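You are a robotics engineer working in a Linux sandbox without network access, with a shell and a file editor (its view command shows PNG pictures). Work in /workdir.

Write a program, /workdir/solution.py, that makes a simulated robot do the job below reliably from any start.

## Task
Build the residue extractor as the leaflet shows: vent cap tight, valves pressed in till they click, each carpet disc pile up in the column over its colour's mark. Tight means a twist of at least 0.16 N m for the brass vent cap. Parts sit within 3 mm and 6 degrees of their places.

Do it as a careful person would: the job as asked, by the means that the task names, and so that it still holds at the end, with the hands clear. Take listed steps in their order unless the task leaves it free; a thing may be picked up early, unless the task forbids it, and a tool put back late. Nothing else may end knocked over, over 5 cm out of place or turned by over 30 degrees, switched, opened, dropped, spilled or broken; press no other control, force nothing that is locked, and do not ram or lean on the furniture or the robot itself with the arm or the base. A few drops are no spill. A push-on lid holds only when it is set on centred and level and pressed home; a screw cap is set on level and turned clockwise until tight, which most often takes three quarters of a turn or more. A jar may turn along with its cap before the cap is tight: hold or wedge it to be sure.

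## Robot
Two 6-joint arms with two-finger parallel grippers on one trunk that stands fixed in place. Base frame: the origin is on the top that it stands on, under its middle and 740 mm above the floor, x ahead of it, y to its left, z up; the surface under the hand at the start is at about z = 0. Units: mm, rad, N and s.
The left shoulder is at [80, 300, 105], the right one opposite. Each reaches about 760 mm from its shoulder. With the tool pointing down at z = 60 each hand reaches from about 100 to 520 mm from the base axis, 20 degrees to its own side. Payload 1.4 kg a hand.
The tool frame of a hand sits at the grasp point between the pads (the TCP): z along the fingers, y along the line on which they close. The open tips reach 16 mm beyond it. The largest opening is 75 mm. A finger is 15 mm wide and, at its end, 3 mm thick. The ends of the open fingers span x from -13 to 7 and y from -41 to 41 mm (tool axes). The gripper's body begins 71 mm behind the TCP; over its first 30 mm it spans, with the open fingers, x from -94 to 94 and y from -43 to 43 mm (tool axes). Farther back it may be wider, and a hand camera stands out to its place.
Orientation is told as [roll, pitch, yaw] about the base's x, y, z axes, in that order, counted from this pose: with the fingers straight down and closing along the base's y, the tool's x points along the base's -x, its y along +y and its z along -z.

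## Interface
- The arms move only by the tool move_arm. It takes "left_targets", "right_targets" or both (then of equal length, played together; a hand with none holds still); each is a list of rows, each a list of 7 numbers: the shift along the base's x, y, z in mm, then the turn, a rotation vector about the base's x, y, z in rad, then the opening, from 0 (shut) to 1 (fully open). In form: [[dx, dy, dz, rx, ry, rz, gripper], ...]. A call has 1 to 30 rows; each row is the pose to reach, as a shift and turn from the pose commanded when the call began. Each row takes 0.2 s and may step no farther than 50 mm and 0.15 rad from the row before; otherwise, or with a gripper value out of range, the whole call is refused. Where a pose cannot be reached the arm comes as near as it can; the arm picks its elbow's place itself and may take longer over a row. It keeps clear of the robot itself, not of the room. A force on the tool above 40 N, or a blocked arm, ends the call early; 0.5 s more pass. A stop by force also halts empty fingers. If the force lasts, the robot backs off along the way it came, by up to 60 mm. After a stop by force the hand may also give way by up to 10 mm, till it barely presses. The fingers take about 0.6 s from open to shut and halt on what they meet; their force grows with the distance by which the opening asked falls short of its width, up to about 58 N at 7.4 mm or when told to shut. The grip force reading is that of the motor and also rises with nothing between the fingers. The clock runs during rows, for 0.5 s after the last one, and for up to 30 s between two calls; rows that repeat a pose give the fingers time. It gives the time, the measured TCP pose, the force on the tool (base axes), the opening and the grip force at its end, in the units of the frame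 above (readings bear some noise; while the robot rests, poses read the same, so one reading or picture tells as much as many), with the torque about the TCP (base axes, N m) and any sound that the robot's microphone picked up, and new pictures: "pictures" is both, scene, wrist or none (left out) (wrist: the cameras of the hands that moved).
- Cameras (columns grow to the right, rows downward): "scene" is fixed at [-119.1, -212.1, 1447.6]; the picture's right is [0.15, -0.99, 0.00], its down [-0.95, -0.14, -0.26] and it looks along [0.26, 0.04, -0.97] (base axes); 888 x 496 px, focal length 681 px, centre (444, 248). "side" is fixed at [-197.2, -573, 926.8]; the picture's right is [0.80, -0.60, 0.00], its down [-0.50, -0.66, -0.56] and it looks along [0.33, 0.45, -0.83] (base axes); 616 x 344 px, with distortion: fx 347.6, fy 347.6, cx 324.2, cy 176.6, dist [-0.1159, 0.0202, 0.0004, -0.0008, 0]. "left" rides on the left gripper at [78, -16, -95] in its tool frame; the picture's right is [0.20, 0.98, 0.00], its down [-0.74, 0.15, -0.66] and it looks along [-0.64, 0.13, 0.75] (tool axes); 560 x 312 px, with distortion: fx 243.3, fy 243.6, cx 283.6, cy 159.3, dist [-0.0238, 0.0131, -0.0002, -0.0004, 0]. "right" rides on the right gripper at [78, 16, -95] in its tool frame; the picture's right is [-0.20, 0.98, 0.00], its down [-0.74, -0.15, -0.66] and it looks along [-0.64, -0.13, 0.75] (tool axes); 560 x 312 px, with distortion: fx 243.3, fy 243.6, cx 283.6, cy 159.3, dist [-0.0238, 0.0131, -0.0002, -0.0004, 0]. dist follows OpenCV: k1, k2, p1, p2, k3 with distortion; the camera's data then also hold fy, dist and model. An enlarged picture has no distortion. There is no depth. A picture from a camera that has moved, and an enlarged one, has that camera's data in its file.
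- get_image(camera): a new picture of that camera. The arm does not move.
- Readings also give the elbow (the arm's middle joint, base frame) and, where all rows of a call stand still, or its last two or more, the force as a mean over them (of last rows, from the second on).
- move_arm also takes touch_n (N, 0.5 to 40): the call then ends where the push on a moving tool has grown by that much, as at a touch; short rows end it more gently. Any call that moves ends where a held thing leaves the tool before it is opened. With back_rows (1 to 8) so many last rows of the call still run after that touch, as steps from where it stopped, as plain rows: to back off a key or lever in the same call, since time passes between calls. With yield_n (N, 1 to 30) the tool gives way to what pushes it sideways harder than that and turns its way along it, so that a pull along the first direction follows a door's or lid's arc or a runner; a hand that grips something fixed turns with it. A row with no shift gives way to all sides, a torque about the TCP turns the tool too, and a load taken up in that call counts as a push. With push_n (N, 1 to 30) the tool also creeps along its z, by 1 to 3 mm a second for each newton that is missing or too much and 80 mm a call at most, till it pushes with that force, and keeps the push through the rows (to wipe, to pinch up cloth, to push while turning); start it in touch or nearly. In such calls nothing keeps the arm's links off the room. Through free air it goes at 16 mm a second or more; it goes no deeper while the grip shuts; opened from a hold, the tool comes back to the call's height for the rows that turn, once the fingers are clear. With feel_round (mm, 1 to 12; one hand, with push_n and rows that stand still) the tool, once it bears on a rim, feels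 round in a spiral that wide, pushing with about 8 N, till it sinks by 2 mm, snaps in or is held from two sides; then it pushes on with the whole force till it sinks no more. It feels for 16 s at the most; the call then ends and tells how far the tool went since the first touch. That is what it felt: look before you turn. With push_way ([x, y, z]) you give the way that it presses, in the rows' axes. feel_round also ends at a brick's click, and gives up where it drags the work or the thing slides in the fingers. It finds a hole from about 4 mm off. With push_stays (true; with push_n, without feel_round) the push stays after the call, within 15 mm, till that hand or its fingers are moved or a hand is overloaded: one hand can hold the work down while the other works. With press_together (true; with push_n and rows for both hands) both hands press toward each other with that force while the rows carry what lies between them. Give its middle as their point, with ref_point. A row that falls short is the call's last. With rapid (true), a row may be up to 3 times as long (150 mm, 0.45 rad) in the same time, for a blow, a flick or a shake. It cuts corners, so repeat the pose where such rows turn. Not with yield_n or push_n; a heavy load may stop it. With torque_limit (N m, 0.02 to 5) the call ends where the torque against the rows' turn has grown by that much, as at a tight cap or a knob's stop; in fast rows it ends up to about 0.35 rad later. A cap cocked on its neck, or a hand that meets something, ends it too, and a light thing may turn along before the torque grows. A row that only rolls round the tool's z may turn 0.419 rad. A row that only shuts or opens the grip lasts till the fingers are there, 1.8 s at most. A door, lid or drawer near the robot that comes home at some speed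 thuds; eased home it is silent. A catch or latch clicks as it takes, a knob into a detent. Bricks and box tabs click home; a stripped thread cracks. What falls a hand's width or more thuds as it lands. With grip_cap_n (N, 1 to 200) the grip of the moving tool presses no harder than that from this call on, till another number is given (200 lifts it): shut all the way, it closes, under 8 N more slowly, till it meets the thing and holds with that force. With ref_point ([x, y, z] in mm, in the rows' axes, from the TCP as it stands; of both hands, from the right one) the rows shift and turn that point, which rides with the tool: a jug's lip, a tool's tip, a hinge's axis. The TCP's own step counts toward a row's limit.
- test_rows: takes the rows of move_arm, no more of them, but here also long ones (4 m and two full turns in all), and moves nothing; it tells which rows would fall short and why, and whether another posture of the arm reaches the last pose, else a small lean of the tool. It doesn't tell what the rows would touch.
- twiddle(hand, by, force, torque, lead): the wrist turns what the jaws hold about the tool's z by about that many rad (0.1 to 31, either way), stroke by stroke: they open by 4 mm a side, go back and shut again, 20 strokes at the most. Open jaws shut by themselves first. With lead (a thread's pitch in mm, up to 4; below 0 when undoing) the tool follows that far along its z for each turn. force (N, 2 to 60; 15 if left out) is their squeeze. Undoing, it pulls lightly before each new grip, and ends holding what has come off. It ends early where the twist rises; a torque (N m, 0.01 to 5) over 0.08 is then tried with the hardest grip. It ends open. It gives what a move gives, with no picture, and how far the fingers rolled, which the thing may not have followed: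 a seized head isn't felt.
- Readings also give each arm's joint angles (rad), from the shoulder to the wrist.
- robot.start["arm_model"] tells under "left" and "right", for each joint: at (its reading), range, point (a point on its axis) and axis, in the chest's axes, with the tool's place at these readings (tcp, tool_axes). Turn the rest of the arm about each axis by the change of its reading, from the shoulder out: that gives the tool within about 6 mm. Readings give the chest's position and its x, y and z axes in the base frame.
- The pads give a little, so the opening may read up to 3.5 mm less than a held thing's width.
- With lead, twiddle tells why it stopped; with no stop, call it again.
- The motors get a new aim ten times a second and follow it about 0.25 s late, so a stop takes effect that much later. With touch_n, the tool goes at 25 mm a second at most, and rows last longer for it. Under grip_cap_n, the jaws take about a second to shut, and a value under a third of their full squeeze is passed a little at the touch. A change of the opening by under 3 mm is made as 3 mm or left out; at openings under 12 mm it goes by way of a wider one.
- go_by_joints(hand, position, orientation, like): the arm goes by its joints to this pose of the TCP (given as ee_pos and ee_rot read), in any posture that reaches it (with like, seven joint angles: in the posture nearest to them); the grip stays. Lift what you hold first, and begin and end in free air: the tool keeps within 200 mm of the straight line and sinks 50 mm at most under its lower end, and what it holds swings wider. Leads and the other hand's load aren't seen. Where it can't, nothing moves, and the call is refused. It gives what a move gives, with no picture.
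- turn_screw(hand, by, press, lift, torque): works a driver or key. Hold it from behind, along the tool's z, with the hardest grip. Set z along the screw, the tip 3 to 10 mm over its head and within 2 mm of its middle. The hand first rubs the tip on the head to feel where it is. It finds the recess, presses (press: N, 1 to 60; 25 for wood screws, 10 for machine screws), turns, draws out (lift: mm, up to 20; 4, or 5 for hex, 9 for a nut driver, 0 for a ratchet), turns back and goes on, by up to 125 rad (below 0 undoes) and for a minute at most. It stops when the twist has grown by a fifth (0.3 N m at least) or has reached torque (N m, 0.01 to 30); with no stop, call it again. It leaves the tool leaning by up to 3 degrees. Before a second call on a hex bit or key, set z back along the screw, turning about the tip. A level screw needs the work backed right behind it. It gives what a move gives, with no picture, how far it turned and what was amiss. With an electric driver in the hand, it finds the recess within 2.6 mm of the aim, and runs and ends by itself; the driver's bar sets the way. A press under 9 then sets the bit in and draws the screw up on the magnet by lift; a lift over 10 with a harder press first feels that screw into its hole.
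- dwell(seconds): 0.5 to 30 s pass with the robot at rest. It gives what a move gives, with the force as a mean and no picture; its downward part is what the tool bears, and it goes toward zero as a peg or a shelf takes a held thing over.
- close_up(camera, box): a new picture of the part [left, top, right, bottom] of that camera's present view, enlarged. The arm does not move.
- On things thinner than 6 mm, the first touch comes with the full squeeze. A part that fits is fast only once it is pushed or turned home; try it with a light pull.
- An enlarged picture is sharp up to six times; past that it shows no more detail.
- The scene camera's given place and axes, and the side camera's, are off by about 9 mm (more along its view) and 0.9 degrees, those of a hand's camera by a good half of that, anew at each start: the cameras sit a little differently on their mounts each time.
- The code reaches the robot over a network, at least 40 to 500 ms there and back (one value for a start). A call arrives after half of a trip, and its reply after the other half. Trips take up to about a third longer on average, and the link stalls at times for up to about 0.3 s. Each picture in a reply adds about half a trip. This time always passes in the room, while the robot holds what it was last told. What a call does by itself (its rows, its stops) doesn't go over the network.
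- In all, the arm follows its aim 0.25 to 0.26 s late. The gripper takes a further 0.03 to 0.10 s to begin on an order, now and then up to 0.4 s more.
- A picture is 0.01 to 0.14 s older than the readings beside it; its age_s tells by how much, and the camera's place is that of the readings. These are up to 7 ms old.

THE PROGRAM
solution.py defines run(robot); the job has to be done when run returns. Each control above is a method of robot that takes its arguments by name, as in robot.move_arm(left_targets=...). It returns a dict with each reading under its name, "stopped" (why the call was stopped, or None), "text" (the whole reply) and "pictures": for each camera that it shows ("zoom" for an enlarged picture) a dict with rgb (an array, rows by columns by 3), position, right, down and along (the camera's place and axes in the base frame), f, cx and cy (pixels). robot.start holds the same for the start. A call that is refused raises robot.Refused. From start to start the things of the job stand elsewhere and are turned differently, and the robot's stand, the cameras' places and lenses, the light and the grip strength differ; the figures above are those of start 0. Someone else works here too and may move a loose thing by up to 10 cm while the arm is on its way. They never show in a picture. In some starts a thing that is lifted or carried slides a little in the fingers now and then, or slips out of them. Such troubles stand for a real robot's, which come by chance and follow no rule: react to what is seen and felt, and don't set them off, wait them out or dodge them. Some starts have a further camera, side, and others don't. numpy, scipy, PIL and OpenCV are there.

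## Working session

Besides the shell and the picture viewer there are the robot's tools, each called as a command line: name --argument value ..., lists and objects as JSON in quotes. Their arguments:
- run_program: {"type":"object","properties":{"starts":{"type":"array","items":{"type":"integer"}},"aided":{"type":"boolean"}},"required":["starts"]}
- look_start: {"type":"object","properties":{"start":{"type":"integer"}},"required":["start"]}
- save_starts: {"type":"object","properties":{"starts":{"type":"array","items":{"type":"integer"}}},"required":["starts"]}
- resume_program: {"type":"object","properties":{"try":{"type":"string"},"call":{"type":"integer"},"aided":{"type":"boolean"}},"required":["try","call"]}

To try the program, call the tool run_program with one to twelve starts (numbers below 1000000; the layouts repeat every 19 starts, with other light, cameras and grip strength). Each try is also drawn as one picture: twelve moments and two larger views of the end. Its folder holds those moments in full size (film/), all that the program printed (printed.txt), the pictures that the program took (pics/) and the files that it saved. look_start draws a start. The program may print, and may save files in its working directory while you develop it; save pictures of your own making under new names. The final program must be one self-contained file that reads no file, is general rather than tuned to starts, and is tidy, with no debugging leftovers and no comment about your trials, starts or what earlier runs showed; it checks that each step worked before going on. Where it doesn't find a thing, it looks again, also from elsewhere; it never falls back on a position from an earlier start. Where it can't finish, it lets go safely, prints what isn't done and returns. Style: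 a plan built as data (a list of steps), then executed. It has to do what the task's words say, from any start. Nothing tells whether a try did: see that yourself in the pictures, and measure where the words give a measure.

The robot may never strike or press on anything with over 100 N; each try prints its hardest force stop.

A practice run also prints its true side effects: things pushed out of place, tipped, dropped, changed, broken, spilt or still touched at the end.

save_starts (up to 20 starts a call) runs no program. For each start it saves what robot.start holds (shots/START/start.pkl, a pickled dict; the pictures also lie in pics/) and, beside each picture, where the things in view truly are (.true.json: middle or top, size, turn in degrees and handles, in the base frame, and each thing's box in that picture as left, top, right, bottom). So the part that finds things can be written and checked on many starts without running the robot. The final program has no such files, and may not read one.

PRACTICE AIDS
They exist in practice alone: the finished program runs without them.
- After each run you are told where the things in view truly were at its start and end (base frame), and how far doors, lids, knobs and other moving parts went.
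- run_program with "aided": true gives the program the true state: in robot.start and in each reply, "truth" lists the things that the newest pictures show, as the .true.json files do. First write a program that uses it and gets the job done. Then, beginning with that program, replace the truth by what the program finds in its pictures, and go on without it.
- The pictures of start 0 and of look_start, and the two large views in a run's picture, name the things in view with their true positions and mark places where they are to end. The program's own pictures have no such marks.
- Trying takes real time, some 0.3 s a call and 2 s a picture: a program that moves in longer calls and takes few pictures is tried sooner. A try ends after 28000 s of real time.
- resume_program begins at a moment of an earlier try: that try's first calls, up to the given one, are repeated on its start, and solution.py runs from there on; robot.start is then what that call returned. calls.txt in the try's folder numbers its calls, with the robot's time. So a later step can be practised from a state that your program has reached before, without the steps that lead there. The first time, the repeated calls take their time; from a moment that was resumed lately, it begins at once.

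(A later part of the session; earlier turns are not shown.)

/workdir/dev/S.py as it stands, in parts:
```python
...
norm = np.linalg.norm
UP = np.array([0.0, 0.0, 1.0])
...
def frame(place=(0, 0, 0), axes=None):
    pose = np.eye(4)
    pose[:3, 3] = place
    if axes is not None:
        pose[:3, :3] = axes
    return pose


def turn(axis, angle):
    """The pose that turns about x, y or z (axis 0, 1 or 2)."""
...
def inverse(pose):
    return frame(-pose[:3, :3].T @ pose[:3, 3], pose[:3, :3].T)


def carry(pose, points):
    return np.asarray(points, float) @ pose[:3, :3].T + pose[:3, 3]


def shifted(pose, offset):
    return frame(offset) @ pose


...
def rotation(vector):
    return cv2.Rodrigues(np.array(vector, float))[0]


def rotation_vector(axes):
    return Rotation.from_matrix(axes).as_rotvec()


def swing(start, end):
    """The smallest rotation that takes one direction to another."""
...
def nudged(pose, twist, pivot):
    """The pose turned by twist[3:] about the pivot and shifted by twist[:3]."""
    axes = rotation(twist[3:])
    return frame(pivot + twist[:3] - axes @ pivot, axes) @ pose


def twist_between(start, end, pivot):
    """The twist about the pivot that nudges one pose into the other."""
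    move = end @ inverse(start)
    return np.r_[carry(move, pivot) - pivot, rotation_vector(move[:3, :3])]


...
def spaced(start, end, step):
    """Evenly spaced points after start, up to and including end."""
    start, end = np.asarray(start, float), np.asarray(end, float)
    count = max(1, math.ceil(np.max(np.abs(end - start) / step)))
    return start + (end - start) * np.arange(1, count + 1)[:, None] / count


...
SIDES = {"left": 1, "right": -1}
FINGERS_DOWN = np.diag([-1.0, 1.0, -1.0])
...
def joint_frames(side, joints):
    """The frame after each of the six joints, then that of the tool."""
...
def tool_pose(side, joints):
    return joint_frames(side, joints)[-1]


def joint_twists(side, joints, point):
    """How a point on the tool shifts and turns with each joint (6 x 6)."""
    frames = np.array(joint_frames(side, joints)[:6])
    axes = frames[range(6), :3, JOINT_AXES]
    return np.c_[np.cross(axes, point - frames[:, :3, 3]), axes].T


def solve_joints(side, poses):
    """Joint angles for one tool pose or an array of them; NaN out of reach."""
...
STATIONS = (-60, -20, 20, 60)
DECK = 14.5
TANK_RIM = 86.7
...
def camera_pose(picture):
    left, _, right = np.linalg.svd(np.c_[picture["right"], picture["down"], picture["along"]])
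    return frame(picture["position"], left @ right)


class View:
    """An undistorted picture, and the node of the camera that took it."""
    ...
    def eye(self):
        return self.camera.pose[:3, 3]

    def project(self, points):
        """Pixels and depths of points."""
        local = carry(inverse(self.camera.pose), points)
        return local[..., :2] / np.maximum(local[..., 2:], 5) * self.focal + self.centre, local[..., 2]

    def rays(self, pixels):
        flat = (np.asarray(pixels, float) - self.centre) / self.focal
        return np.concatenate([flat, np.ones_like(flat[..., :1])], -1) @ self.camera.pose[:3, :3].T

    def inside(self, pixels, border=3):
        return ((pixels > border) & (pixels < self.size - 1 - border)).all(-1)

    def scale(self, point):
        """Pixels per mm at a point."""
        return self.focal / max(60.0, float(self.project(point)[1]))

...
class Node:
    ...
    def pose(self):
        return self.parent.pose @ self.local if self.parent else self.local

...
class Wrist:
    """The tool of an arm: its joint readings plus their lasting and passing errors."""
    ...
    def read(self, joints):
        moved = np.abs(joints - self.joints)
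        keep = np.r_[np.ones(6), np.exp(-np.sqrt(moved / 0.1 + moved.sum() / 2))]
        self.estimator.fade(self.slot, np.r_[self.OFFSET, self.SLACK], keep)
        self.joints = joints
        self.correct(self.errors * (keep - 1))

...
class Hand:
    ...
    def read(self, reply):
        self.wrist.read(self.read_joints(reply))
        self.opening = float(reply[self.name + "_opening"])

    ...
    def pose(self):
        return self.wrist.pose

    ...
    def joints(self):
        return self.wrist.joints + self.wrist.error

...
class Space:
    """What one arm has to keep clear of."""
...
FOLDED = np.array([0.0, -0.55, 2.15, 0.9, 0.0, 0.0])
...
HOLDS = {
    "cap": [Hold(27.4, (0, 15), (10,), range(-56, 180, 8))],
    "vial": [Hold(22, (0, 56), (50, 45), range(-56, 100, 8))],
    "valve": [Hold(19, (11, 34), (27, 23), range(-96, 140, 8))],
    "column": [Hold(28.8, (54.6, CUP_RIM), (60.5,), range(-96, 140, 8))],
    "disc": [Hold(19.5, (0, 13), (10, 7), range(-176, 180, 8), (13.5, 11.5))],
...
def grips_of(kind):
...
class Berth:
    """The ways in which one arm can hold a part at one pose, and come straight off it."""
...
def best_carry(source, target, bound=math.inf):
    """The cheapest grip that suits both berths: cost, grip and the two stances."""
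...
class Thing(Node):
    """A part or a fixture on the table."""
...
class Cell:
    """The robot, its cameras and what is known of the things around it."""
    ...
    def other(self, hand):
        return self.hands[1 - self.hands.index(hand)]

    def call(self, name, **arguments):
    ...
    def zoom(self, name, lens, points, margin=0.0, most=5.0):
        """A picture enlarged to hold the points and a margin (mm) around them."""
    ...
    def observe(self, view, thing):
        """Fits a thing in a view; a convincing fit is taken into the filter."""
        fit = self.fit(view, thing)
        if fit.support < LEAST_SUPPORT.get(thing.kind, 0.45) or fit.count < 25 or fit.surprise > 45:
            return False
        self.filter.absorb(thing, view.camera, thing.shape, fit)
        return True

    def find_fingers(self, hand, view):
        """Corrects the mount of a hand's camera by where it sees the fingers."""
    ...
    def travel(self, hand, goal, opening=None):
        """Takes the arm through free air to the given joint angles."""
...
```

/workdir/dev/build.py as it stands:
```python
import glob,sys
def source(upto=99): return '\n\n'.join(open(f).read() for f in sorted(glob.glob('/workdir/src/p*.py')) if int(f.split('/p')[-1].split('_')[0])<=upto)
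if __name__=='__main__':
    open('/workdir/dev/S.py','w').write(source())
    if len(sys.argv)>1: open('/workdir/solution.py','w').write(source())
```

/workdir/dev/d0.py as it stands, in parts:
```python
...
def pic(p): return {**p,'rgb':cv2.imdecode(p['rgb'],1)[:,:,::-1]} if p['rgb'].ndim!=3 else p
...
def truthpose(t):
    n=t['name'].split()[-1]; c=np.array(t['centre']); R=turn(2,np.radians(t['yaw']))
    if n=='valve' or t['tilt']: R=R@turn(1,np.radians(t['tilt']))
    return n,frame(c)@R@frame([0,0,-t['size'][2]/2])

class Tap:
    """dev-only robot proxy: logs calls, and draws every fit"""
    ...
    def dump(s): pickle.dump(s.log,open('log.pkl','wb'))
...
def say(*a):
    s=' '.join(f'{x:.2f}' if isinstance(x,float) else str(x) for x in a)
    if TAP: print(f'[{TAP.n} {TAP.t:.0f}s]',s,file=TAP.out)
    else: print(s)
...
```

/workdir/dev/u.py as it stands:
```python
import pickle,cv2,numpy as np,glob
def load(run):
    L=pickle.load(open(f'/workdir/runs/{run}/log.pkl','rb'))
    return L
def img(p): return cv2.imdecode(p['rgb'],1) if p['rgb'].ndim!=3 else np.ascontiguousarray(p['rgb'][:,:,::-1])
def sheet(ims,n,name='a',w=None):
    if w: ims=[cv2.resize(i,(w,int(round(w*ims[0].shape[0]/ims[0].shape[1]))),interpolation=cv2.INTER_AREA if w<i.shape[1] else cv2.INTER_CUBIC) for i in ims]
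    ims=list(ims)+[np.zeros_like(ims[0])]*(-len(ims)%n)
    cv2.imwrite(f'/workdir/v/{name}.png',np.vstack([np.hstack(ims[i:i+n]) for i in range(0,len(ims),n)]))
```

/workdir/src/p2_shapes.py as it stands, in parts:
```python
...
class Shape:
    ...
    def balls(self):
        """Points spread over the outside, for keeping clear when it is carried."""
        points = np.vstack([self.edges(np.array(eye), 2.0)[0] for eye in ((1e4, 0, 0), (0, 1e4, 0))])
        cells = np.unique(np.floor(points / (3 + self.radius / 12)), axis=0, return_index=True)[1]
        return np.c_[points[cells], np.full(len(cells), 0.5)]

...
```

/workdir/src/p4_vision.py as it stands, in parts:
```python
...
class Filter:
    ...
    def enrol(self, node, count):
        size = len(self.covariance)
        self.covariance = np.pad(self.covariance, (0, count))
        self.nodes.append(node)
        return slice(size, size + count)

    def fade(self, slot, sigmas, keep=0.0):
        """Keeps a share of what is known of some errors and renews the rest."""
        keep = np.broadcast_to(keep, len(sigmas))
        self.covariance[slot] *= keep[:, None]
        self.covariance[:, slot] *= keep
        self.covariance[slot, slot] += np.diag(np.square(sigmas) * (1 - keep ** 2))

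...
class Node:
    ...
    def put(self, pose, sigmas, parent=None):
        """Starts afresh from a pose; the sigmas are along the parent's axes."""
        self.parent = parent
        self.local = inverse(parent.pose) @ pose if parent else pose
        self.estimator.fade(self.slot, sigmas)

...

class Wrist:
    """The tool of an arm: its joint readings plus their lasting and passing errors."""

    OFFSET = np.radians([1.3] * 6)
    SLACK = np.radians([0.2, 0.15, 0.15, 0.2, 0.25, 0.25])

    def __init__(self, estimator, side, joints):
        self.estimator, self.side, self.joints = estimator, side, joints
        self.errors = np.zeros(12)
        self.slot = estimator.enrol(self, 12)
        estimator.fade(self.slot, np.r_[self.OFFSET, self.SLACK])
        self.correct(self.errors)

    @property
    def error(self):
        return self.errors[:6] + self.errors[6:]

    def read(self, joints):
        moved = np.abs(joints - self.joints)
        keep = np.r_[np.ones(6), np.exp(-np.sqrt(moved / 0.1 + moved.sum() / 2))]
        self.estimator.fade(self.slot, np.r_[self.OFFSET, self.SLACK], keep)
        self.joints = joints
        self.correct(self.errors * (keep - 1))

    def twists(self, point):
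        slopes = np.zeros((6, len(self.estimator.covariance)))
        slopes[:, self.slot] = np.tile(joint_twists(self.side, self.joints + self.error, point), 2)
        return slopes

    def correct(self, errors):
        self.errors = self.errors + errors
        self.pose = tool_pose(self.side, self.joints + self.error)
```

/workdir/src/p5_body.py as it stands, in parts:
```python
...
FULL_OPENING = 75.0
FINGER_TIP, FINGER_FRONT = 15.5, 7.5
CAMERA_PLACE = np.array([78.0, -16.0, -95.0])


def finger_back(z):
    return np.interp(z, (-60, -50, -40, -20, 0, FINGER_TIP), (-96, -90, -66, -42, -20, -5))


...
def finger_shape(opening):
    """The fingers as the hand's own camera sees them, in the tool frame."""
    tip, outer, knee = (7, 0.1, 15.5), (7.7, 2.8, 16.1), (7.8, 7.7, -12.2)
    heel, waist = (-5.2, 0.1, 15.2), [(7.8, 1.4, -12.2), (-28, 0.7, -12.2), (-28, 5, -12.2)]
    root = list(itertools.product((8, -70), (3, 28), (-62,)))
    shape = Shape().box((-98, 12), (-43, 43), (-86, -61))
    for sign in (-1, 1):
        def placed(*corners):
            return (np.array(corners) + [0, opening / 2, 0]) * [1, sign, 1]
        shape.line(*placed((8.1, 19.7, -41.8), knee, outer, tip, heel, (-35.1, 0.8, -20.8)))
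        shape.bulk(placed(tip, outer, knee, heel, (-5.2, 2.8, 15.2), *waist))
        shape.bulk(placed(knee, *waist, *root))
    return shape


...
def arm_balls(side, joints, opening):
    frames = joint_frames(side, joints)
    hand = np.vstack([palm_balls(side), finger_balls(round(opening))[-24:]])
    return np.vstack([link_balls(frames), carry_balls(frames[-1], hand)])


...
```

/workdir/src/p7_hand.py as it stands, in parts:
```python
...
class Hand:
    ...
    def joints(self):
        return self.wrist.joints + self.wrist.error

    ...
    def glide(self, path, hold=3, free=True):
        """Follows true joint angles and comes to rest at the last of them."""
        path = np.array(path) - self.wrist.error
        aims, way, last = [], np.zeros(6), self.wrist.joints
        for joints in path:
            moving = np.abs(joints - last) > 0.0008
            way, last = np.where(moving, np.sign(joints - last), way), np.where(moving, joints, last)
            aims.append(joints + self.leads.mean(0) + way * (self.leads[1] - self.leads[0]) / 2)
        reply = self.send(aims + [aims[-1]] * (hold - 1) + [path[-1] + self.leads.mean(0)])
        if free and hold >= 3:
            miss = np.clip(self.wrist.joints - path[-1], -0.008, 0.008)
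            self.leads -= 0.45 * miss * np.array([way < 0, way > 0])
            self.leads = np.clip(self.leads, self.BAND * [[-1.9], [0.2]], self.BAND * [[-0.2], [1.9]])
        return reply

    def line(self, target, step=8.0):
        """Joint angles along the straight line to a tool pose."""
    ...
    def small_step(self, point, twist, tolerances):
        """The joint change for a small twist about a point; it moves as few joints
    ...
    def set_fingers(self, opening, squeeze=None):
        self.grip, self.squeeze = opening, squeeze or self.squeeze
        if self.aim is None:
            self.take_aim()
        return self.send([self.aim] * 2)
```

```bash
cd /workdir/dev; cat > t13.py <<'E'
from d0 import *
import d0,sys
d0.say=lambda *a:None
S.Wrist.SLACK=np.radians([.6]*6)
OUT={}
for run in ('004_start0','003_start0','003_start19','003_start38'):
    L=load(run)
    class R: Refused=Exception; start={**L[0][2],'pictures':{c:pic(p) for c,p in L[0][2]['pictures'].items()}}
    c=Cell(R); T=json.load(open(glob.glob('../shots/0/pics/*scene.true.json')[0]))['things']
    def add(k,p,s): t=Thing(c.filter,k,p,s); c.things.append(t); return t
    add('base',frame([290,-109.5,0])@turn(2,-np.pi/2),[2,2,.1,.001,.001,.01]); add('cap',frame([469,124.6,0]),[3,3,.2,.005,.005,.1]); add('plate',frame([320,157.6,0]),[3,3,.1,.001,.001,.02])
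    for t in T: add(*truthpose(t),[.3,.3,.2,.002,.002,.006] if t['tilt']!=27 else [2,2,2,.3,.3,.3])
    for h in c.hands: c.find_fingers(h,h.lens); OUT[run,h.name]=[h.camera.local.copy()]
    for i,(m,k,r,cmd) in enumerate(L[1:],1):
        prev={h.name:h.wrist.joints for h in c.hands}
        for h in c.hands:
            if h.name+'_ee_pos' in r: h.read(r)
        for n,p in r['pictures'].items():
            if n not in SIDES: continue
            h=c.hands[n=='right']; v=View(pic(p),h.camera); ok=0
            for t in sorted(c.things,key=lambda t:-t.shape.radius):
                if v.inside(v.project(t.centre)[0],-100 if t.shape.radius>50 else 10) and v.project(t.centre)[1]>50 and v.scale(t.centre)*t.shape.radius>25 and t.kind not in('vial','disc'): ok+=c.observe(v,t)*(t.shape.radius>50)
            if ok>=2: OUT[run,n].append((h.wrist.joints.copy(),h.camera.pose.copy(),solve_joints(h.side,frame(*cmd[n]))-h.wrist.joints,i))
    print(run,c.things[0].pose[:2,3],[len(OUT[run,h]) for h in SIDES])
pickle.dump(OUT,open('cp.pkl','wb'))
E
python t13.py; cat > t14.py <<'E'
from d0 import *
from scipy.optimize import least_squares
O=pickle.load(open('cp.pkl','rb'))
def grav(side,q):
    F=joint_frames(side,q); cs=[(1,[0,0,132],1.3),(2,[-50,0,130],1.0),(3,[0,0,50],.45),(5,[10,0,70],.75)]; t=np.zeros(6)
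    for j,c,m in cs: t[:j+1]+=joint_twists(side,q,carry(F[j],c))[2,:j+1]*-m*9.81/1000
    return t
for st in ('start0','start19','start38'):
  for h in SIDES:
    ks=[k for k in O if k[0].endswith(st) and k[1]==h]; M0=O[ks[0]][0]; D=sum([O[k][1:] for k in ks],[]); s=SIDES[h]; G=[grav(s,d[0]) for d in D]
    for name,use in dict(off=[],mount=['m'],play=['m','p'],sag=['m','p','g'],scale=['m','p','s'],all=['m','p','g','s']).items():
        def res(x):
            o=[]; M=M0@frame(x[6:9]*('m' in use),rotation(x[9:12]))
            for (q,C,dq,i),g in zip(D,G):
                qq=q+x[:6]+('p' in use)*x[12:18]*np.tanh(dq/.004)+('g' in use)*x[18:24]*g+('s' in use)*x[24:30]*(q-[0,.4,1.4,1,0,0]); T=tool_pose(s,qq)@M
                o.append(twist_between(T,C,carry(C,[0,0,150]))*[1,1,1,200,200,200])
            return np.r_[np.ravel(o),x[:6]/.05,x[6:9]/5,x[9:12]/.005,x[12:18]/.02,x[18:24]/.02,x[24:30]/.05]
        r=least_squares(res,np.zeros(30),loss='soft_l1',f_scale=1.); e=r.fun[:-30].reshape(-1,6); x=r.x
        print(st,h,len(D),name,'mm %.2f max %.1f deg %.2f'%(np.sqrt((e[:,:3]**2).mean()),np.abs(e[:,:3]).max(),np.sqrt((e[:,3:]**2).mean())/200*57.3),*([x[6:9].round(1),np.degrees(x[:6]).round(1),np.degrees(x[12:18]).round(2),np.degrees(x[18:24]).round(2),(x[24:30]*100).round(1)] if name=='all' else [x[6:9].round(1)] if name=='play' else []))
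E
python t14.py
```

```text
004_start0 [ 289.68 -110.1 ] [7, 9]
003_start0 [ 289.9 -109.8] [16, 14]
003_start19 [ 289.84 -109.77] [16, 14]
003_start38 [ 289.78 -109.88] [16, 14]
start0 left 21 off mm 1.34 max 3.3 deg 0.20
start0 left 21 mount mm 1.20 max 2.9 deg 0.19
start0 left 21 play mm 0.98 max 2.4 deg 0.16 [-0.5  2.9 -1.5]
start0 left 21 sag mm 0.79 max 2.4 deg 0.16
start0 left 21 scale mm 0.75 max 3.0 deg 0.16
start0 left 21 all mm 0.73 max 2.9 deg 0.16 [-0.8  2.2 -0.6] [-0.2 -1.4  2.8 -1.5  0.   0.6] [-0.19 -0.06 -0.01 -0.07 -0.16 -0.03] [-0.    0.1  -0.34  0.26  0.13 -0.03] [ 0.6 -0.2 -0.4 -0.5 -0.2  0.1]
start0 right 21 off mm 2.92 max 8.2 deg 0.30
start0 right 21 mount mm 2.81 max 7.6 deg 0.30
start0 right 21 play mm 2.48 max 6.5 deg 0.26 [-1.   3.5 -1. ]
start0 right 21 sag mm 2.14 max 6.8 deg 0.24
start0 right 21 scale mm 1.50 max 4.4 deg 0.33
start0 right 21 all mm 1.34 max 5.1 deg 0.31 [-1.2  3.6 -1.4] [-0.3  0.9 -3.5  1.4 -0.4  0.7] [-0.17 -0.08 -0.23  0.16 -0.08 -0.26] [ 0.    0.06  0.63  1.42  0.11 -0.42] [-2.2 -3.2  0.2  0.7 -0.5  0. ]
start19 left 15 off mm 1.25 max 2.9 deg 0.21
start19 left 15 mount mm 1.04 max 2.5 deg 0.19
start19 left 15 play mm 0.93 max 2.4 deg 0.15 [-0.7  3.7 -2. ]
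start19 left 15 sag mm 0.82 max 2.1 deg 0.14
start19 left 15 scale mm 0.80 max 2.3 deg 0.14
start19 left 15 all mm 0.81 max 2.5 deg 0.14 [-0.9  2.8 -0.7] [-0.4 -0.8  1.3 -1.6 -0.2  0.2] [-0.15 -0.09 -0.06 -0.08 -0.11 -0.05] [ 0.   -0.01  0.08 -0.48  0.12 -0.02] [ 0.2  1.  -0.4 -0.3 -0.8  0.1]
start19 right 13 off mm 2.27 max 5.7 deg 0.28
start19 right 13 mount mm 2.18 max 5.6 deg 0.29
start19 right 13 play mm 1.80 max 5.1 deg 0.25 [0.7 1.  1. ]
start19 right 13 sag mm 1.33 max 3.9 deg 0.23
start19 right 13 scale mm 0.98 max 2.1 deg 0.27
start19 right 13 all mm 0.87 max 2.1 deg 0.27 [0.3 1.7 0.5] [-0.6  1.8 -3.6  2.8 -0.5  0.8] [-0.15 -0.08 -0.14  0.2  -0.17 -0.16] [ 0.   -0.03  0.51  0.88 -0.04 -0.2 ] [-1.8 -2.1 -1.1 -2.2 -0.2  0.3]
start38 left 15 off mm 1.40 max 3.4 deg 0.24
start38 left 15 mount mm 1.12 max 4.0 deg 0.21
start38 left 15 play mm 1.07 max 3.8 deg 0.18 [-0.5  4.4 -1.4]
start38 left 15 sag mm 0.85 max 2.4 deg 0.16
start38 left 15 scale mm 0.83 max 2.4 deg 0.16
start38 left 15 all mm 0.83 max 2.7 deg 0.16 [-0.8  3.2 -0.1] [-0.4 -0.7  2.  -1.5 -0.3 -0.1] [-0.14 -0.08  0.03 -0.07 -0.09 -0.08] [-0.   -0.03 -0.07 -0.67  0.2   0.03] [ 0.5  1.6 -0.4 -0.7 -0.7  0.1]
start38 right 13 off mm 2.38 max 5.8 deg 0.27
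start38 right 13 mount mm 2.27 max 5.6 deg 0.28
start38 right 13 play mm 1.85 max 5.0 deg 0.24 [0.9 1.9 0. ]
start38 right 13 sag mm 1.40 max 4.3 deg 0.23
start38 right 13 scale mm 1.01 max 2.1 deg 0.29
start38 right 13 all mm 0.90 max 2.2 deg 0.28 [ 0.3  2.5 -0.3] [-0.6  1.4 -3.9  2.5 -0.4  0.5] [-0.18 -0.1  -0.12  0.21 -0.19 -0.19] [ 0.    0.01  0.64  0.79 -0.08 -0.16] [-1.9 -2.5 -1.1 -2.1 -0.2  0. ]
```

```bash
cd /workdir/src
python - <<'E'
s=open('p4_vision.py').read()
s=s[:s.index('class Wrist:')]+'''class Wrist:
    """The tool of an arm: its joint readings plus a model of their errors.

    The error of a joint is a sum of five terms: an offset, two that vary with
    the angle, the backlash, and a remainder that is forgotten as the arm moves.
    """

    USUAL = np.array([0.0, 0.4, 1.5, 1.0, 0.0, 0.0])
    SIGMAS = np.radians(np.outer([1.4, 1.3, 0.7, 0.05, 0.16], np.ones(6))).ravel()
    BACKLASH = math.radians(0.12)

    def __init__(self, estimator, side, joints):
        self.estimator, self.side, self.joints = estimator, side, joints
        self.play, self.weights = np.zeros(6), np.outer([0, 0, 0, -self.BACKLASH, 0], np.ones(6))
        self.slot = estimator.enrol(self, 30)
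        estimator.fade(self.slot, self.SIGMAS)
        self.correct(np.zeros(30))

    def terms(self, joints):
        away = joints - self.USUAL
        return np.array([np.ones(6), np.sin(away), 1 - np.cos(away), self.play, np.ones(6)])

    def error_at(self, joints):
        return (self.weights * self.terms(joints)).sum(0)

    def read(self, joints):
        moved = joints - self.joints
        moved[np.abs(moved) < 0.0004] = 0
        keep = np.ones((5, 6))
        keep[4] = np.exp(-np.sqrt(np.abs(moved) / 0.15 + np.abs(moved).sum() / 3))
        self.estimator.fade(self.slot, self.SIGMAS, keep.ravel())
        self.joints, self.play = joints, np.clip(self.play + moved / self.BACKLASH / 2, -1, 1)
        self.correct((self.weights * (keep - 1)).ravel())

    def twists(self, point):
        slopes = np.zeros((6, len(self.estimator.covariance)))
        twists = joint_twists(self.side, self.angles, point)
        slopes[:, self.slot] = np.tile(twists, 5) * self.terms(self.joints).ravel()
        return slopes

    def correct(self, errors):
        self.weights = self.weights + errors.reshape(5, 6)
        self.angles = self.joints + self.error_at(self.joints)
        self.pose = tool_pose(self.side, self.angles)
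'''
open('p4_vision.py','w').write(s)
s=open('p7_hand.py').read()
s=s.replace("return self.wrist.joints + self.wrist.error","return self.wrist.angles")
s=s.replace("path = np.array(path) - self.wrist.error","path = [self.wrist.reading_for(joints) for joints in path]")
open('p7_hand.py','w').write(s)
s=open('p4_vision.py').read()
s=s.replace('''    def read(self, joints):
        moved''','''    def reading_for(self, angles):
        return angles - self.error_at(angles - self.error_at(angles))

    def read(self, joints):
        moved''')
open('p4_vision.py','w').write(s)
s=open('p5_body.py').read()
s=s.replace('''    tip, outer, knee = (7, 0.1, 15.5), (7.7, 2.8, 16.1), (7.8, 7.7, -12.2)
    heel, waist = (-5.2, 0.1, 15.2), [(7.8, 1.4, -12.2), (-28, 0.7, -12.2), (-28, 5, -12.2)]
    root = list(itertools.product((8, -70), (3, 28), (-62,)))''','''    tip, outer, knee = (5.8, 0.1, 14.3), (6.5, 2.8, 14.9), (6.6, 7.7, -13.4)
    heel, waist = (-6.4, 0.1, 14), [(6.6, 1.4, -13.4), (-29.2, 0.7, -13.4), (-29.2, 5, -13.4)]
    root = list(itertools.product((7, -70), (3, 28), (-62,)))''').replace("(8.1, 19.7, -41.8)","(6.9, 19.7, -43)").replace("(-35.1, 0.8, -20.8)","(-36.3, 0.8, -22)").replace("(-5.2, 2.8, 15.2)","(-6.4, 2.8, 14)").replace("15.5, 7.5","15.5, 7.0").replace("CAMERA_PLACE = np.array([78.0, -16.0, -95.0])\n","").replace("-20, -5))","-20, -6))")
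open('p5_body.py','w').write(s)
E
cd ../dev; python build.py; sed -i 's/^for h in c.hands: print(np.degrees.*/for h in c.hands: print(np.degrees(h.wrist.weights),h.camera.local[:3,3])/' t12.py; python t12.py > /tmp/o.txt; grep "fit \(lid\|rack\|base\)" /tmp/o.txt | awk '{printf "%s:%s ", $2, $8}'; tail -16 /tmp/o.txt
cat > /workdir/dev/e0.py <<'E'
from d0 import *
import d0
def setup(robot):
    tap=Tap(robot); c=Cell(tap)
    def add(k,p,s): t=Thing(c.filter,k,p,s); c.things.append(t); return t
    c.add=add
    add('base',frame([289.8,-109.8,0])@turn(2,-np.pi/2),[1,1,.1,.001,.001,.01]); add('cap',frame([468,124.6,0]),[3,3,.2,.005,.005,.1]); add('plate',frame([319,157.6,0]),[2,2,.1,.001,.001,.02])
    for t in json.load(open(glob.glob('/workdir/shots/0/pics/*scene.true.json')[0]))['things']:
        th=add(*truthpose(t),[1,1,.3,.005,.005,.02] if t['tilt']!=27 else [2,2,2,.3,.3,.3]); th.colour=t['name'].split()[0]
    return tap,c
def of(c,k): return [t for t in c.things if t.kind==k]
def look(c,h,things,pts=None,margin=8):
    if pts is None: pts=np.vstack([carry(t.pose,t.shape.balls[:,:3]) for t in things if t.shape.radius<50] or [carry(things[0].pose,things[0].shape.balls[:,:3])])
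    v=c.zoom(h.name,h.lens,pts,margin)
    return [c.observe(v,t) for t in things]
def aimed(h,p,pitch,spin=0):
    az=math.atan2(p[1]-300*h.side,p[0]-60); return frame(p)@turn(2,az)@turn(1,-math.radians(pitch))@turn(2,math.radians(spin))@frame(axes=FINGERS_DOWN)
def calib(c):
    for h in c.hands:
        c.find_fingers(h,h.lens)
        s=h.side
        for p,pitch,spin in (([400,-110+s*150,170],35,0),([330,-110+s*120,150],25,-40*s),([420,-110+s*200,150],35,40*s)):
            c.travel(h,solve_joints(s,aimed(h,np.array(p),pitch,spin)))
            v=c.zoom(h.name,h.lens,np.array([[0,0,0.]]),1e4); c.find_fingers(h,v)
            for t in c.things[:5]:
                if t.shape.radius>50: c.observe(v,t)
        c.find_fingers(h,c.zoom(h.name,h.lens,carry(h.pose,[[0,45,15],[0,-45,15],[0,0,-20]])))
        park(c,h)
def park(c,h): c.travel(h,np.r_[h.side*.6,FOLDED[1:]])
def trim(c,h,point,twist,tol=(.4,.4,1.2,.02,.02,.06)):
    dq=h.small_step(point,twist,np.array(tol)); say('   trim',twist[:3].round(1),np.degrees(twist[3:]).round(1),(dq*1000).round(0))
    if dq.any(): h.glide([h.joints+dq])
def miss(t,goal,round_=True):
    p=t.pose; tip=p[:3,3]
    if round_: return tip,np.r_[goal[:3,3]-tip,rotation_vector(swing(p[:3,2],goal[:3,2]))]
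    return tip,twist_between(p,goal,tip)
def level(t):
    p=t.pose
    if t.kind not in('rack','lid') and abs(p[2,2])<.97: p=p@turn(2,math.atan2(p[2,1],p[2,0]))
    return p
def plan(c,t,goal,rise,hands=None,wo=()):
    best=(math.inf,)
    for h in hands or c.hands:
        sp=Space(c,h,[t]); sp.other=arm_balls(-h.side,np.r_[-h.side*.6,FOLDED[1:]],75); g=grips_of(t.kind)
        if t.kind=='cap' and goal[2,3]>50: g=[x for x in g if abs(x.lean)<.01]
        r=best_carry(Berth(sp,t.kind,level(t),g,40,(8,4)),Berth(sp,t.kind,goal,g,rise,(5,2.5)))
        if r[1]: say('plan',h.name,r[0],'lean',math.degrees(r[1].lean),r[1].pose[:3,3].round(1))
        if r[0]<best[0]: best=(r[0],h,*r[1:])
    return best[1:]
def pick(c,h,t,grip,st,squeeze=20):
    c.travel(h,solve_joints(h.side,shifted(st.pose,st.offset)),st.opening); p0=t.pose
    def target():
        if t.kind in('rack','lid'): return t.pose@inverse(p0)@st.pose
        return nudged(st.pose,np.r_[t.centre-carry(p0,t.middle),rotation_vector(swing(p0[:3,2],t.pose[:3,2]))],carry(p0,t.middle))
    look(c,h,[t]); h.glide(h.line(target())); look(c,h,[t],carry(h.pose,[[0,20,25],[0,-20,25],[0,0,-5]]) if t.shape.radius>50 else None)
    e=twist_between(h.pose,target(),h.pose[:3,3]); say('at grasp',e[:3])
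    if norm(e[:3])>1.2: trim(c,h,h.pose[:3,3],e,(.8,.8,.8,.03,.03,.03))
    r=h.set_fingers(0,squeeze); say('closed',h.opening,r[h.name+'_finger_force'],'local',(inverse(h.pose)@t.pose)[:3,3]-inverse(grip.pose)[:3,3])
    h.load,h.load_width=t,grip.width; t.put(t.pose,[1.2,1.5,1.2,.03,.05,.03],h.wrist)
    h.glide(h.line(shifted(h.pose,st.offset)),hold=1); say('lifted',h.opening)
def release(c,h,t,opening,parent,offset=UP*35):
    h.set_fingers(opening); h.load,h.load_width=None,0; t.put(t.pose,[1.5,1.5,4,.04,.04,.02],parent)
    h.glide(h.line(shifted(h.pose,offset)),hold=2)
def truth(tap,k):
    for t in tap.truth or []:
        if k in t['name']: say('   truth',t['name'],t['centre'],t['yaw'],t['tilt'])
E
cat > t15.py <<'E'
from e0 import *
s=pickle.load(open('../shots/0/start.pkl','rb'))
class R: Refused=Exception; start=s
import os; os.chdir('/tmp'); tap,c=setup(R); d0.TAP=None
B=c.things[0].pose
for k in HOLDS: t0=time.time(); print(k,len(grips_of(k)),time.time()-t0)
def go(t,goal,rise,put=True):
    t0=time.time(); print(t.kind,t.centre); r=plan(c,t,goal,rise); print('   time',round(time.time()-t0,2))
    if put: t.put(goal,[1]*6)
go(of(c,'cap')[0],B@frame([140,0,80]),30); go(of(c,'rack')[0],B@frame([0,0,DECK]),90)
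for x,t in zip(STATIONS,of(c,'vial')): go(t,B@frame([x,0,DECK+3.2+6]),70)
go(of(c,'lid')[0],B@frame([0,0,TANK_RIM-8]),30); z=TANK_RIM-8+41
for x,t in zip(STATIONS,of(c,'valve')): go(t,B@frame([x,0,z-11]),30)
for x,t in zip(STATIONS,of(c,'column')): go(t,B@frame([x,0,z+23-13]),30)
for x,t in zip(STATIONS,of(c,'disc')): go(t,B@frame([x,0,z+10+66.5-3]),20)
E
python t15.py
```

```text
lid:4 lid:4 lid:8 lid:19 lid:7 rack:2 lid:10 rack:1 lid:3 base:2 lid:11 rack:1 lid:16 rack:0 lid:2 lid:5 base:12 lid:2 rack:1 base:4 base:31 lid:1 rack:1 base:13 lid:1 rack:4 base:10 lid:3 rack:1 base:12 rack:7 base:11 rack:5 base:12 lid:4 rack:1 base:2 lid:0 rack:0 rack:6 base:8 lid:9 rack:1 rack:1 lid:1 rack:1 base:4 lid:1 rack:17 base:8 lid:2 rack:5 rack:2 rack:5 base:2 lid:0 rack:0 base:7 rack:3 base:1 lid:1 rack:0 base:2 rack:4 72 left
1.9992878437042236
[[ 0.04 -0.9   1.35 -1.48  0.17  0.89]
 [ 0.86  0.28 -0.85 -0.92  0.17  0.04]
 [-0.12 -0.27 -0.02 -0.22 -0.01  0.16]
 [-0.16 -0.1  -0.11 -0.18 -0.13 -0.02]
 [ 0.   -0.    0.01  0.06  0.04 -0.  ]] [ 72.75  -9.23 -90.73]
[[-0.56  1.29 -1.28  1.91 -0.43  1.18]
 [-1.67 -0.17  1.23  1.02  0.18 -0.18]
 [ 0.63  0.79  0.55  0.11  0.62 -0.75]
 [-0.11 -0.1  -0.06 -0.08 -0.13 -0.26]
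 [-0.   -0.   -0.   -0.03  0.07 -0.01]] [  75.55   18.45 -100.69]
[[  -0.01    1.     -0.    288.2 ]
 [  -1.     -0.01    0.   -109.22]
 [   0.      0.      1.     -0.02]
 [   0.      0.      0.      1.  ]]
cap 60 0.008019208908081055
vial 80 0.010588884353637695
valve 120 0.014862537384033203
column 60 0.00801229476928711
disc 180 0.021683216094970703
rack 20 0.002878904342651367
lid 37 0.005452632904052734
cap [468.  124.6   8.3]
   time 0.0
rack [435.    -8.    30.85]
plan left 1.88 lean 24.00 [-5.9  0.  60.2]
plan right 0.08 lean 24.00 [-0.  -5.9 60.2]
   time 0.03
vial [ 157. -217.   28.]
plan left 0.23 lean 32.00 [-6.8  0.  56.3]
plan right 0.18 lean 16.00 [-4.3  0.  56.8]
   time 0.19
vial [ 134. -425.   28.]
plan right 0.22 lean 16.00 [-4.3  0.  56.8]
   time 0.09
vial [139. -99.  28.]
plan left 0.44 lean 24.00 [-5.9  0.  56.1]
plan right 0.21 lean 24.00 [-5.9  0.  56.1]
   time 0.22
vial [ 244. -337.   28.]
plan right 0.22 lean 8.00 [-2.6  0.  57.3]
   time 0.3
lid [ 452. -270.   25.]
plan right 0.41 lean 16.00 [-4.6  0.  31.6]
   time 0.01
valve [179. -35.  10.]
plan left 0.23 lean 72.00 [-12.2   0.   30. ]
plan right 0.57 lean -48.00 [ 8.7  0.  32. ]
   time 0.06
valve [318.  69.  10.]
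   time 0.16
column [489.   264.    33.75]
plan left 0.00 lean 32.00 [-6.8  0.  66.8]
   time 0.02
column [402.   263.    33.75]
plan left 0.07 lean 32.00 [-6.8  0.  66.8]
plan right 0.17 lean 56.00 [-8.8  0.  63.5]
   time 0.02
column [222.    36.    33.75]
plan left 0.05 lean 40.00 [-7.7  0.  65.8]
plan right 0.11 lean 40.00 [-7.7  0.  65.8]
   time 0.04
column [ 95.   114.    33.75]
plan left 0.44 lean 40.00 [-7.7  0.  65.8]
plan right 0.22 lean 40.00 [-7.7  0.  65.8]
   time 0.08
disc [ 206.  -507.     6.8]
plan right 2.28 lean 24.00 [-5.9  0.  22.2]
   time 0.15
disc [ 401.09 -402.      9.82]
plan right 2.27 lean 24.00 [-5.9  0.  22.2]
   time 0.11
disc [ 454.  -411.     6.8]
plan right 2.29 lean 24.00 [-5.9  0.  22.2]
   time 0.16
disc [ 420.  -458.     6.8]
plan right 2.30 lean 24.00 [-5.9  0.  22.2]
   time 0.15
```

```bash
cd /workdir/dev; python - <<'E'
from d0 import *
s=pickle.load(open('../shots/0/start.pkl','rb')); Tc=pickle.load(open('Tc.pkl','rb')); print(type(Tc), np.shape(Tc) if not isinstance(Tc,dict) else list(Tc)[:5])
class C: pose=camera_pose(s['pictures']['scene'])
v=View(s['pictures']['scene'],C)
def bp(u,z=10): r=v.rays(u); return v.eye+r*(z-v.eye[2])/r[2]
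off=np.array([318,69,10])-bp([354,218]); print(off)
for u in ([327,287],[362,247],[391,286]): print(bp(u)+off)
cv2.imwrite('../v/a.png',cv2.resize(s['pictures']['scene']['rgb'][190:330,280:450,::-1],None,fx=4,fy=4,interpolation=cv2.INTER_CUBIC))
E
```

```text
<class 'numpy.ndarray'> (4, 4)
[16.27 17.78  0.  ]
[156.31  98.08  10.  ]
[255.25  39.6   10.  ]
[178.93 -37.72  10.  ]
```

View /workdir/v/a.png

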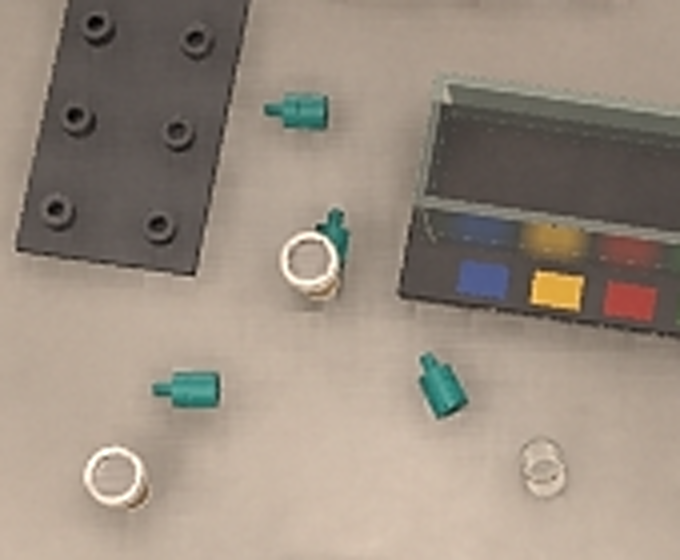

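```bash
cd /workdir/dev; cat >> e0.py <<'E'
def checkpoint(c,name):
    r=c.robot; c.robot=None; a=c.__dict__.pop('add',None); pickle.dump(c,open(f'cp_{name}.pkl','wb')); c.robot=r; say('CHECKPOINT',name,r.n)
def resume(robot,run,name):
    tap=Tap(robot); c=pickle.load(open(f'/workdir/runs/{run}/cp_{name}.pkl','rb')); c.robot=tap; return tap,c
def rd(c,h):
    r=[x for m,k,x in c.robot.log if h.name+'_force' in x][-1]; return np.array(r[h.name+'_force']),np.array(r[h.name+'_moment'])
def seatpose(t,par,local):
    g=par.pose@local
    if t.kind in('rack','lid') and g[:3,0]@t.pose[:3,0]<0: g=g@turn(2,np.pi)
    return g
def servo(c,h,t,par,local,marks,height=3,first=14):
    """local: pose of the part at the entry, in the parent's frame"""
    rnd=t.kind not in('rack','lid')
    def pts(): return np.vstack([carry(t.pose,t.shape.balls[:,:3]),carry(par.pose@local,[[0,0,-15],[15,15,0],[-15,-15,0]])])
    if first:
        look(c,h,marks+[t],margin=1e4)
        if rnd: look(c,h,[t]+marks[-1:],pts(),3)
        tip,e=miss(t,shifted(seatpose(t,par,local),UP*height),rnd); say('hover miss',e[:3],np.degrees(e[3:]),'local',t.local[:3,3],np.degrees(rotation_vector(t.local[:3,:3])))
        h.glide(h.line(nudged(h.pose,e,tip)))
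    for i in range(4):
        look(c,h,marks+[t],pts(),14)
        tip,e=miss(t,shifted(seatpose(t,par,local),UP*height),rnd); say('miss',e[:3],np.degrees(e[3:]))
        if norm(e[:2])<.55 and abs(e[2])<2 and norm(e[3:])<(.03 if rnd else .02) and (rnd or abs(e[5])<.006): break
        trim(c,h,tip,e,(.4,.4,1.2,.02,.02,.06) if rnd else (.4,.4,1.2,.01,.01,.004))
def down(c,h,t,par,local,depth,rnd=True):
    tip,e=miss(t,shifted(seatpose(t,par,local),-UP*min(depth,4)),rnd); e[3:]=0; e[:2]=0
    dq=h.small_step(tip,e,np.array([.3,.3,1,.03,.03,.06] if rnd else (.4,.4,1.2,.01,.01,.004))); h.glide(spaced(h.joints,h.joints+dq,.006),free=False)
    say('entered',(t.pose[:3,3]-seatpose(t,par,local)[:3,3]),*rd(c,h),(dq*1000).round())
    if depth>4:
        tip,e=miss(t,shifted(seatpose(t,par,local),-UP*depth),rnd); h.glide(h.line(nudged(h.pose,e,tip),4),free=False)
        say('down',(t.pose[:3,3]-seatpose(t,par,local)[:3,3]),*rd(c,h))
def bring(c,t,par,local,depth,marks,hands=None,rise=14,squeeze=20):
    say('=====',t.kind,t.centre); h,g,s0,s1=plan(c,t,shifted(par.pose@local,-UP*depth),depth+rise,hands)
    if norm(c.other(h).joints[1:]-FOLDED[1:])>.2: park(c,c.other(h))
    pick(c,h,t,g,s0,squeeze); c.travel(h,solve_joints(h.side,shifted(s1.pose,s1.offset)))
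    servo(c,h,t,par,local,marks); return h,s1
def put(c,t,par,local,depth,marks,over=2,hands=None,squeeze=20):
    h,s1=bring(c,t,par,local,depth,marks,hands,squeeze=squeeze); down(c,h,t,par,local,depth+over,t.shape.radius<50)
    release(c,h,t,s1.opening,par,UP*min(35,depth+14)); look(c,h,marks+[t],margin=25); say('seated',(inverse(par.pose@local)@t.pose)[:3,3],(inverse(par.pose@local)@t.pose)[:3,2]); truth(c.robot,t.kind)
    h.glide(h.line(shifted(h.pose,UP*15)),hold=1) if t.kind!='disc' and t.kind!='column' else 0
    return h
E
cat > /workdir/solution.py <<'E'
import sys,traceback; sys.path.insert(0,'/workdir/dev')
from e0 import *
def run(robot):
    tap,c=setup(robot)
    try:
        for p,y in (([156,97,9.5],-82),([254,38,9.5],-170)): c.add('valve',frame(p)@turn(2,np.radians(y))@turn(1,np.pi/2)@frame([0,0,-17]),[3,3,.3,.01,.01,.15])
        L,R=c.hands; B=c.things[0]; cap=of(c,'cap')[0]
        calib(c); checkpoint(c,'calib')
        goal=frame([388,-135,0]); h,g,s0,s1=plan(c,cap,goal,40,[L]); pick(c,h,cap,g,s0); c.travel(h,solve_joints(h.side,shifted(s1.pose,s1.offset)))
        look(c,h,[B,cap],margin=60); tip,e=miss(cap,shifted(goal,-UP*1)); h.glide(h.line(nudged(h.pose,e,tip)),free=False); release(c,h,cap,s1.opening,None); look(c,h,[cap])
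        loc=frame(STUB); h,s1=bring(c,cap,B,loc,6,[B],[R]); checkpoint(c,'capover')
        down(c,h,cap,B,loc,10); look(c,h,[B,cap],margin=20); say('cap',(inverse(B.pose)@cap.pose)[:3,3]); checkpoint(c,'capon')
        for i in range(2):
            r=c.call('twiddle',hand='right',by=9,force=20,torque=.22,lead=1.5); say(r['text']); h.aim=None; h.grip=h.opening
            h.load,h.load_width=None,0; cap.put(B.pose@frame([140,0,80]),[1,1,4,.03,.03,.01],B); look(c,h,[B,cap],margin=20); say('cap',(inverse(B.pose)@cap.pose)[:3,3])
            if r['stopped'] or 'twist' in r['text']: break
        h.set_fingers(45); h.glide(h.line(shifted(h.pose,UP*30))); checkpoint(c,'cap')
        rack=of(c,'rack')[0]; put(c,rack,B,frame([0,0,TANK_RIM]),TANK_RIM-DECK,[B],squeeze=40); checkpoint(c,'rack')
        for x,t in zip(STATIONS,of(c,'vial')[:2]): put(c,t,rack,frame([x,0,RACK_RIM]),14,[B,rack],over=0)
        checkpoint(c,'vials')
    except Exception: say(traceback.format_exc())
    finally: tap.dump()
E
```

```text
(no output)
```

run_program --starts '[0]' --aided true

```text
start 0: the program ran to its end; ended at 218 s after 56 calls; force stops 0; side effects: none; picture: runs/009_start0/film.png
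truly, at the start (base frame, mm): orange vial rack middle [435.0, -8.0, 31.0], turned -83.0 degrees; white extractor lid middle [452.0, -270.0, 21.0], turned -80.0 degrees; collecting vial middle [157.0, -217.0, 28.0], turned -144.0 degrees; filter column middle [489.0, 264.0, 34.0], turned -159.0 degrees; blue carpet disc middle [206.0, -507.0, 7.0], turned -50.0 degrees; collecting vial middle [134.0, -425.0, 28.0], turned 143.0 degrees; filter column middle [402.0, 263.0, 34.0], turned 126.0 degrees; yellow carpet disc middle [401.0, -402.0, 10.0], turned -180.0 degrees; collecting vial middle [139.0, -99.0, 28.0], turned 180.0 degrees; filter column middle [222.0, 36.0, 34.0], turned -166.0 degrees; red carpet disc middle [454.0, -411.0, 7.0], turned -65.0 degrees; collecting vial middle [244.0, -337.0, 28.0], turned -111.0 degrees; filter column middle [95.0, 114.0, 34.0], turned 6.0 degrees; green carpet disc middle [420.0, -458.0, 7.0], turned 37.0 degrees; teal flow valve middle [179.0, -35.0, 10.0], turned -144.0 degrees; teal flow valve middle [318.0, 69.0, 10.0], turned -85.0 degrees
truly, at the end (base frame, mm): orange vial rack middle [435.0, -8.0, 31.0], turned -83.0 degrees; white extractor lid middle [452.0, -270.0, 21.0], turned -80.0 degrees; collecting vial middle [157.0, -217.0, 28.0], turned -144.0 degrees; filter column middle [489.0, 264.0, 34.0], turned -159.0 degrees; blue carpet disc middle [206.0, -507.0, 7.0], turned -50.0 degrees; collecting vial middle [134.0, -425.0, 28.0], turned 143.0 degrees; filter column middle [402.0, 263.0, 34.0], turned 126.0 degrees; yellow carpet disc middle [401.0, -402.0, 10.0], turned -180.0 degrees; collecting vial middle [139.0, -99.0, 28.0], turned 180.0 degrees; filter column middle [222.0, 36.0,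 34.0], turned -166.0 degrees; red carpet disc middle [454.0, -411.0, 7.0], turned -65.0 degrees; collecting vial middle [244.0, -337.0, 28.0], turned -111.0 degrees; filter column middle [95.0, 114.0, 34.0], turned 6.0 degrees; green carpet disc middle [420.0, -458.0, 7.0], turned 37.0 degrees; teal flow valve middle [179.0, -35.0, 10.0], turned -144.0 degrees; teal flow valve middle [318.0, 69.0, 10.0], turned -85.0 degrees
```

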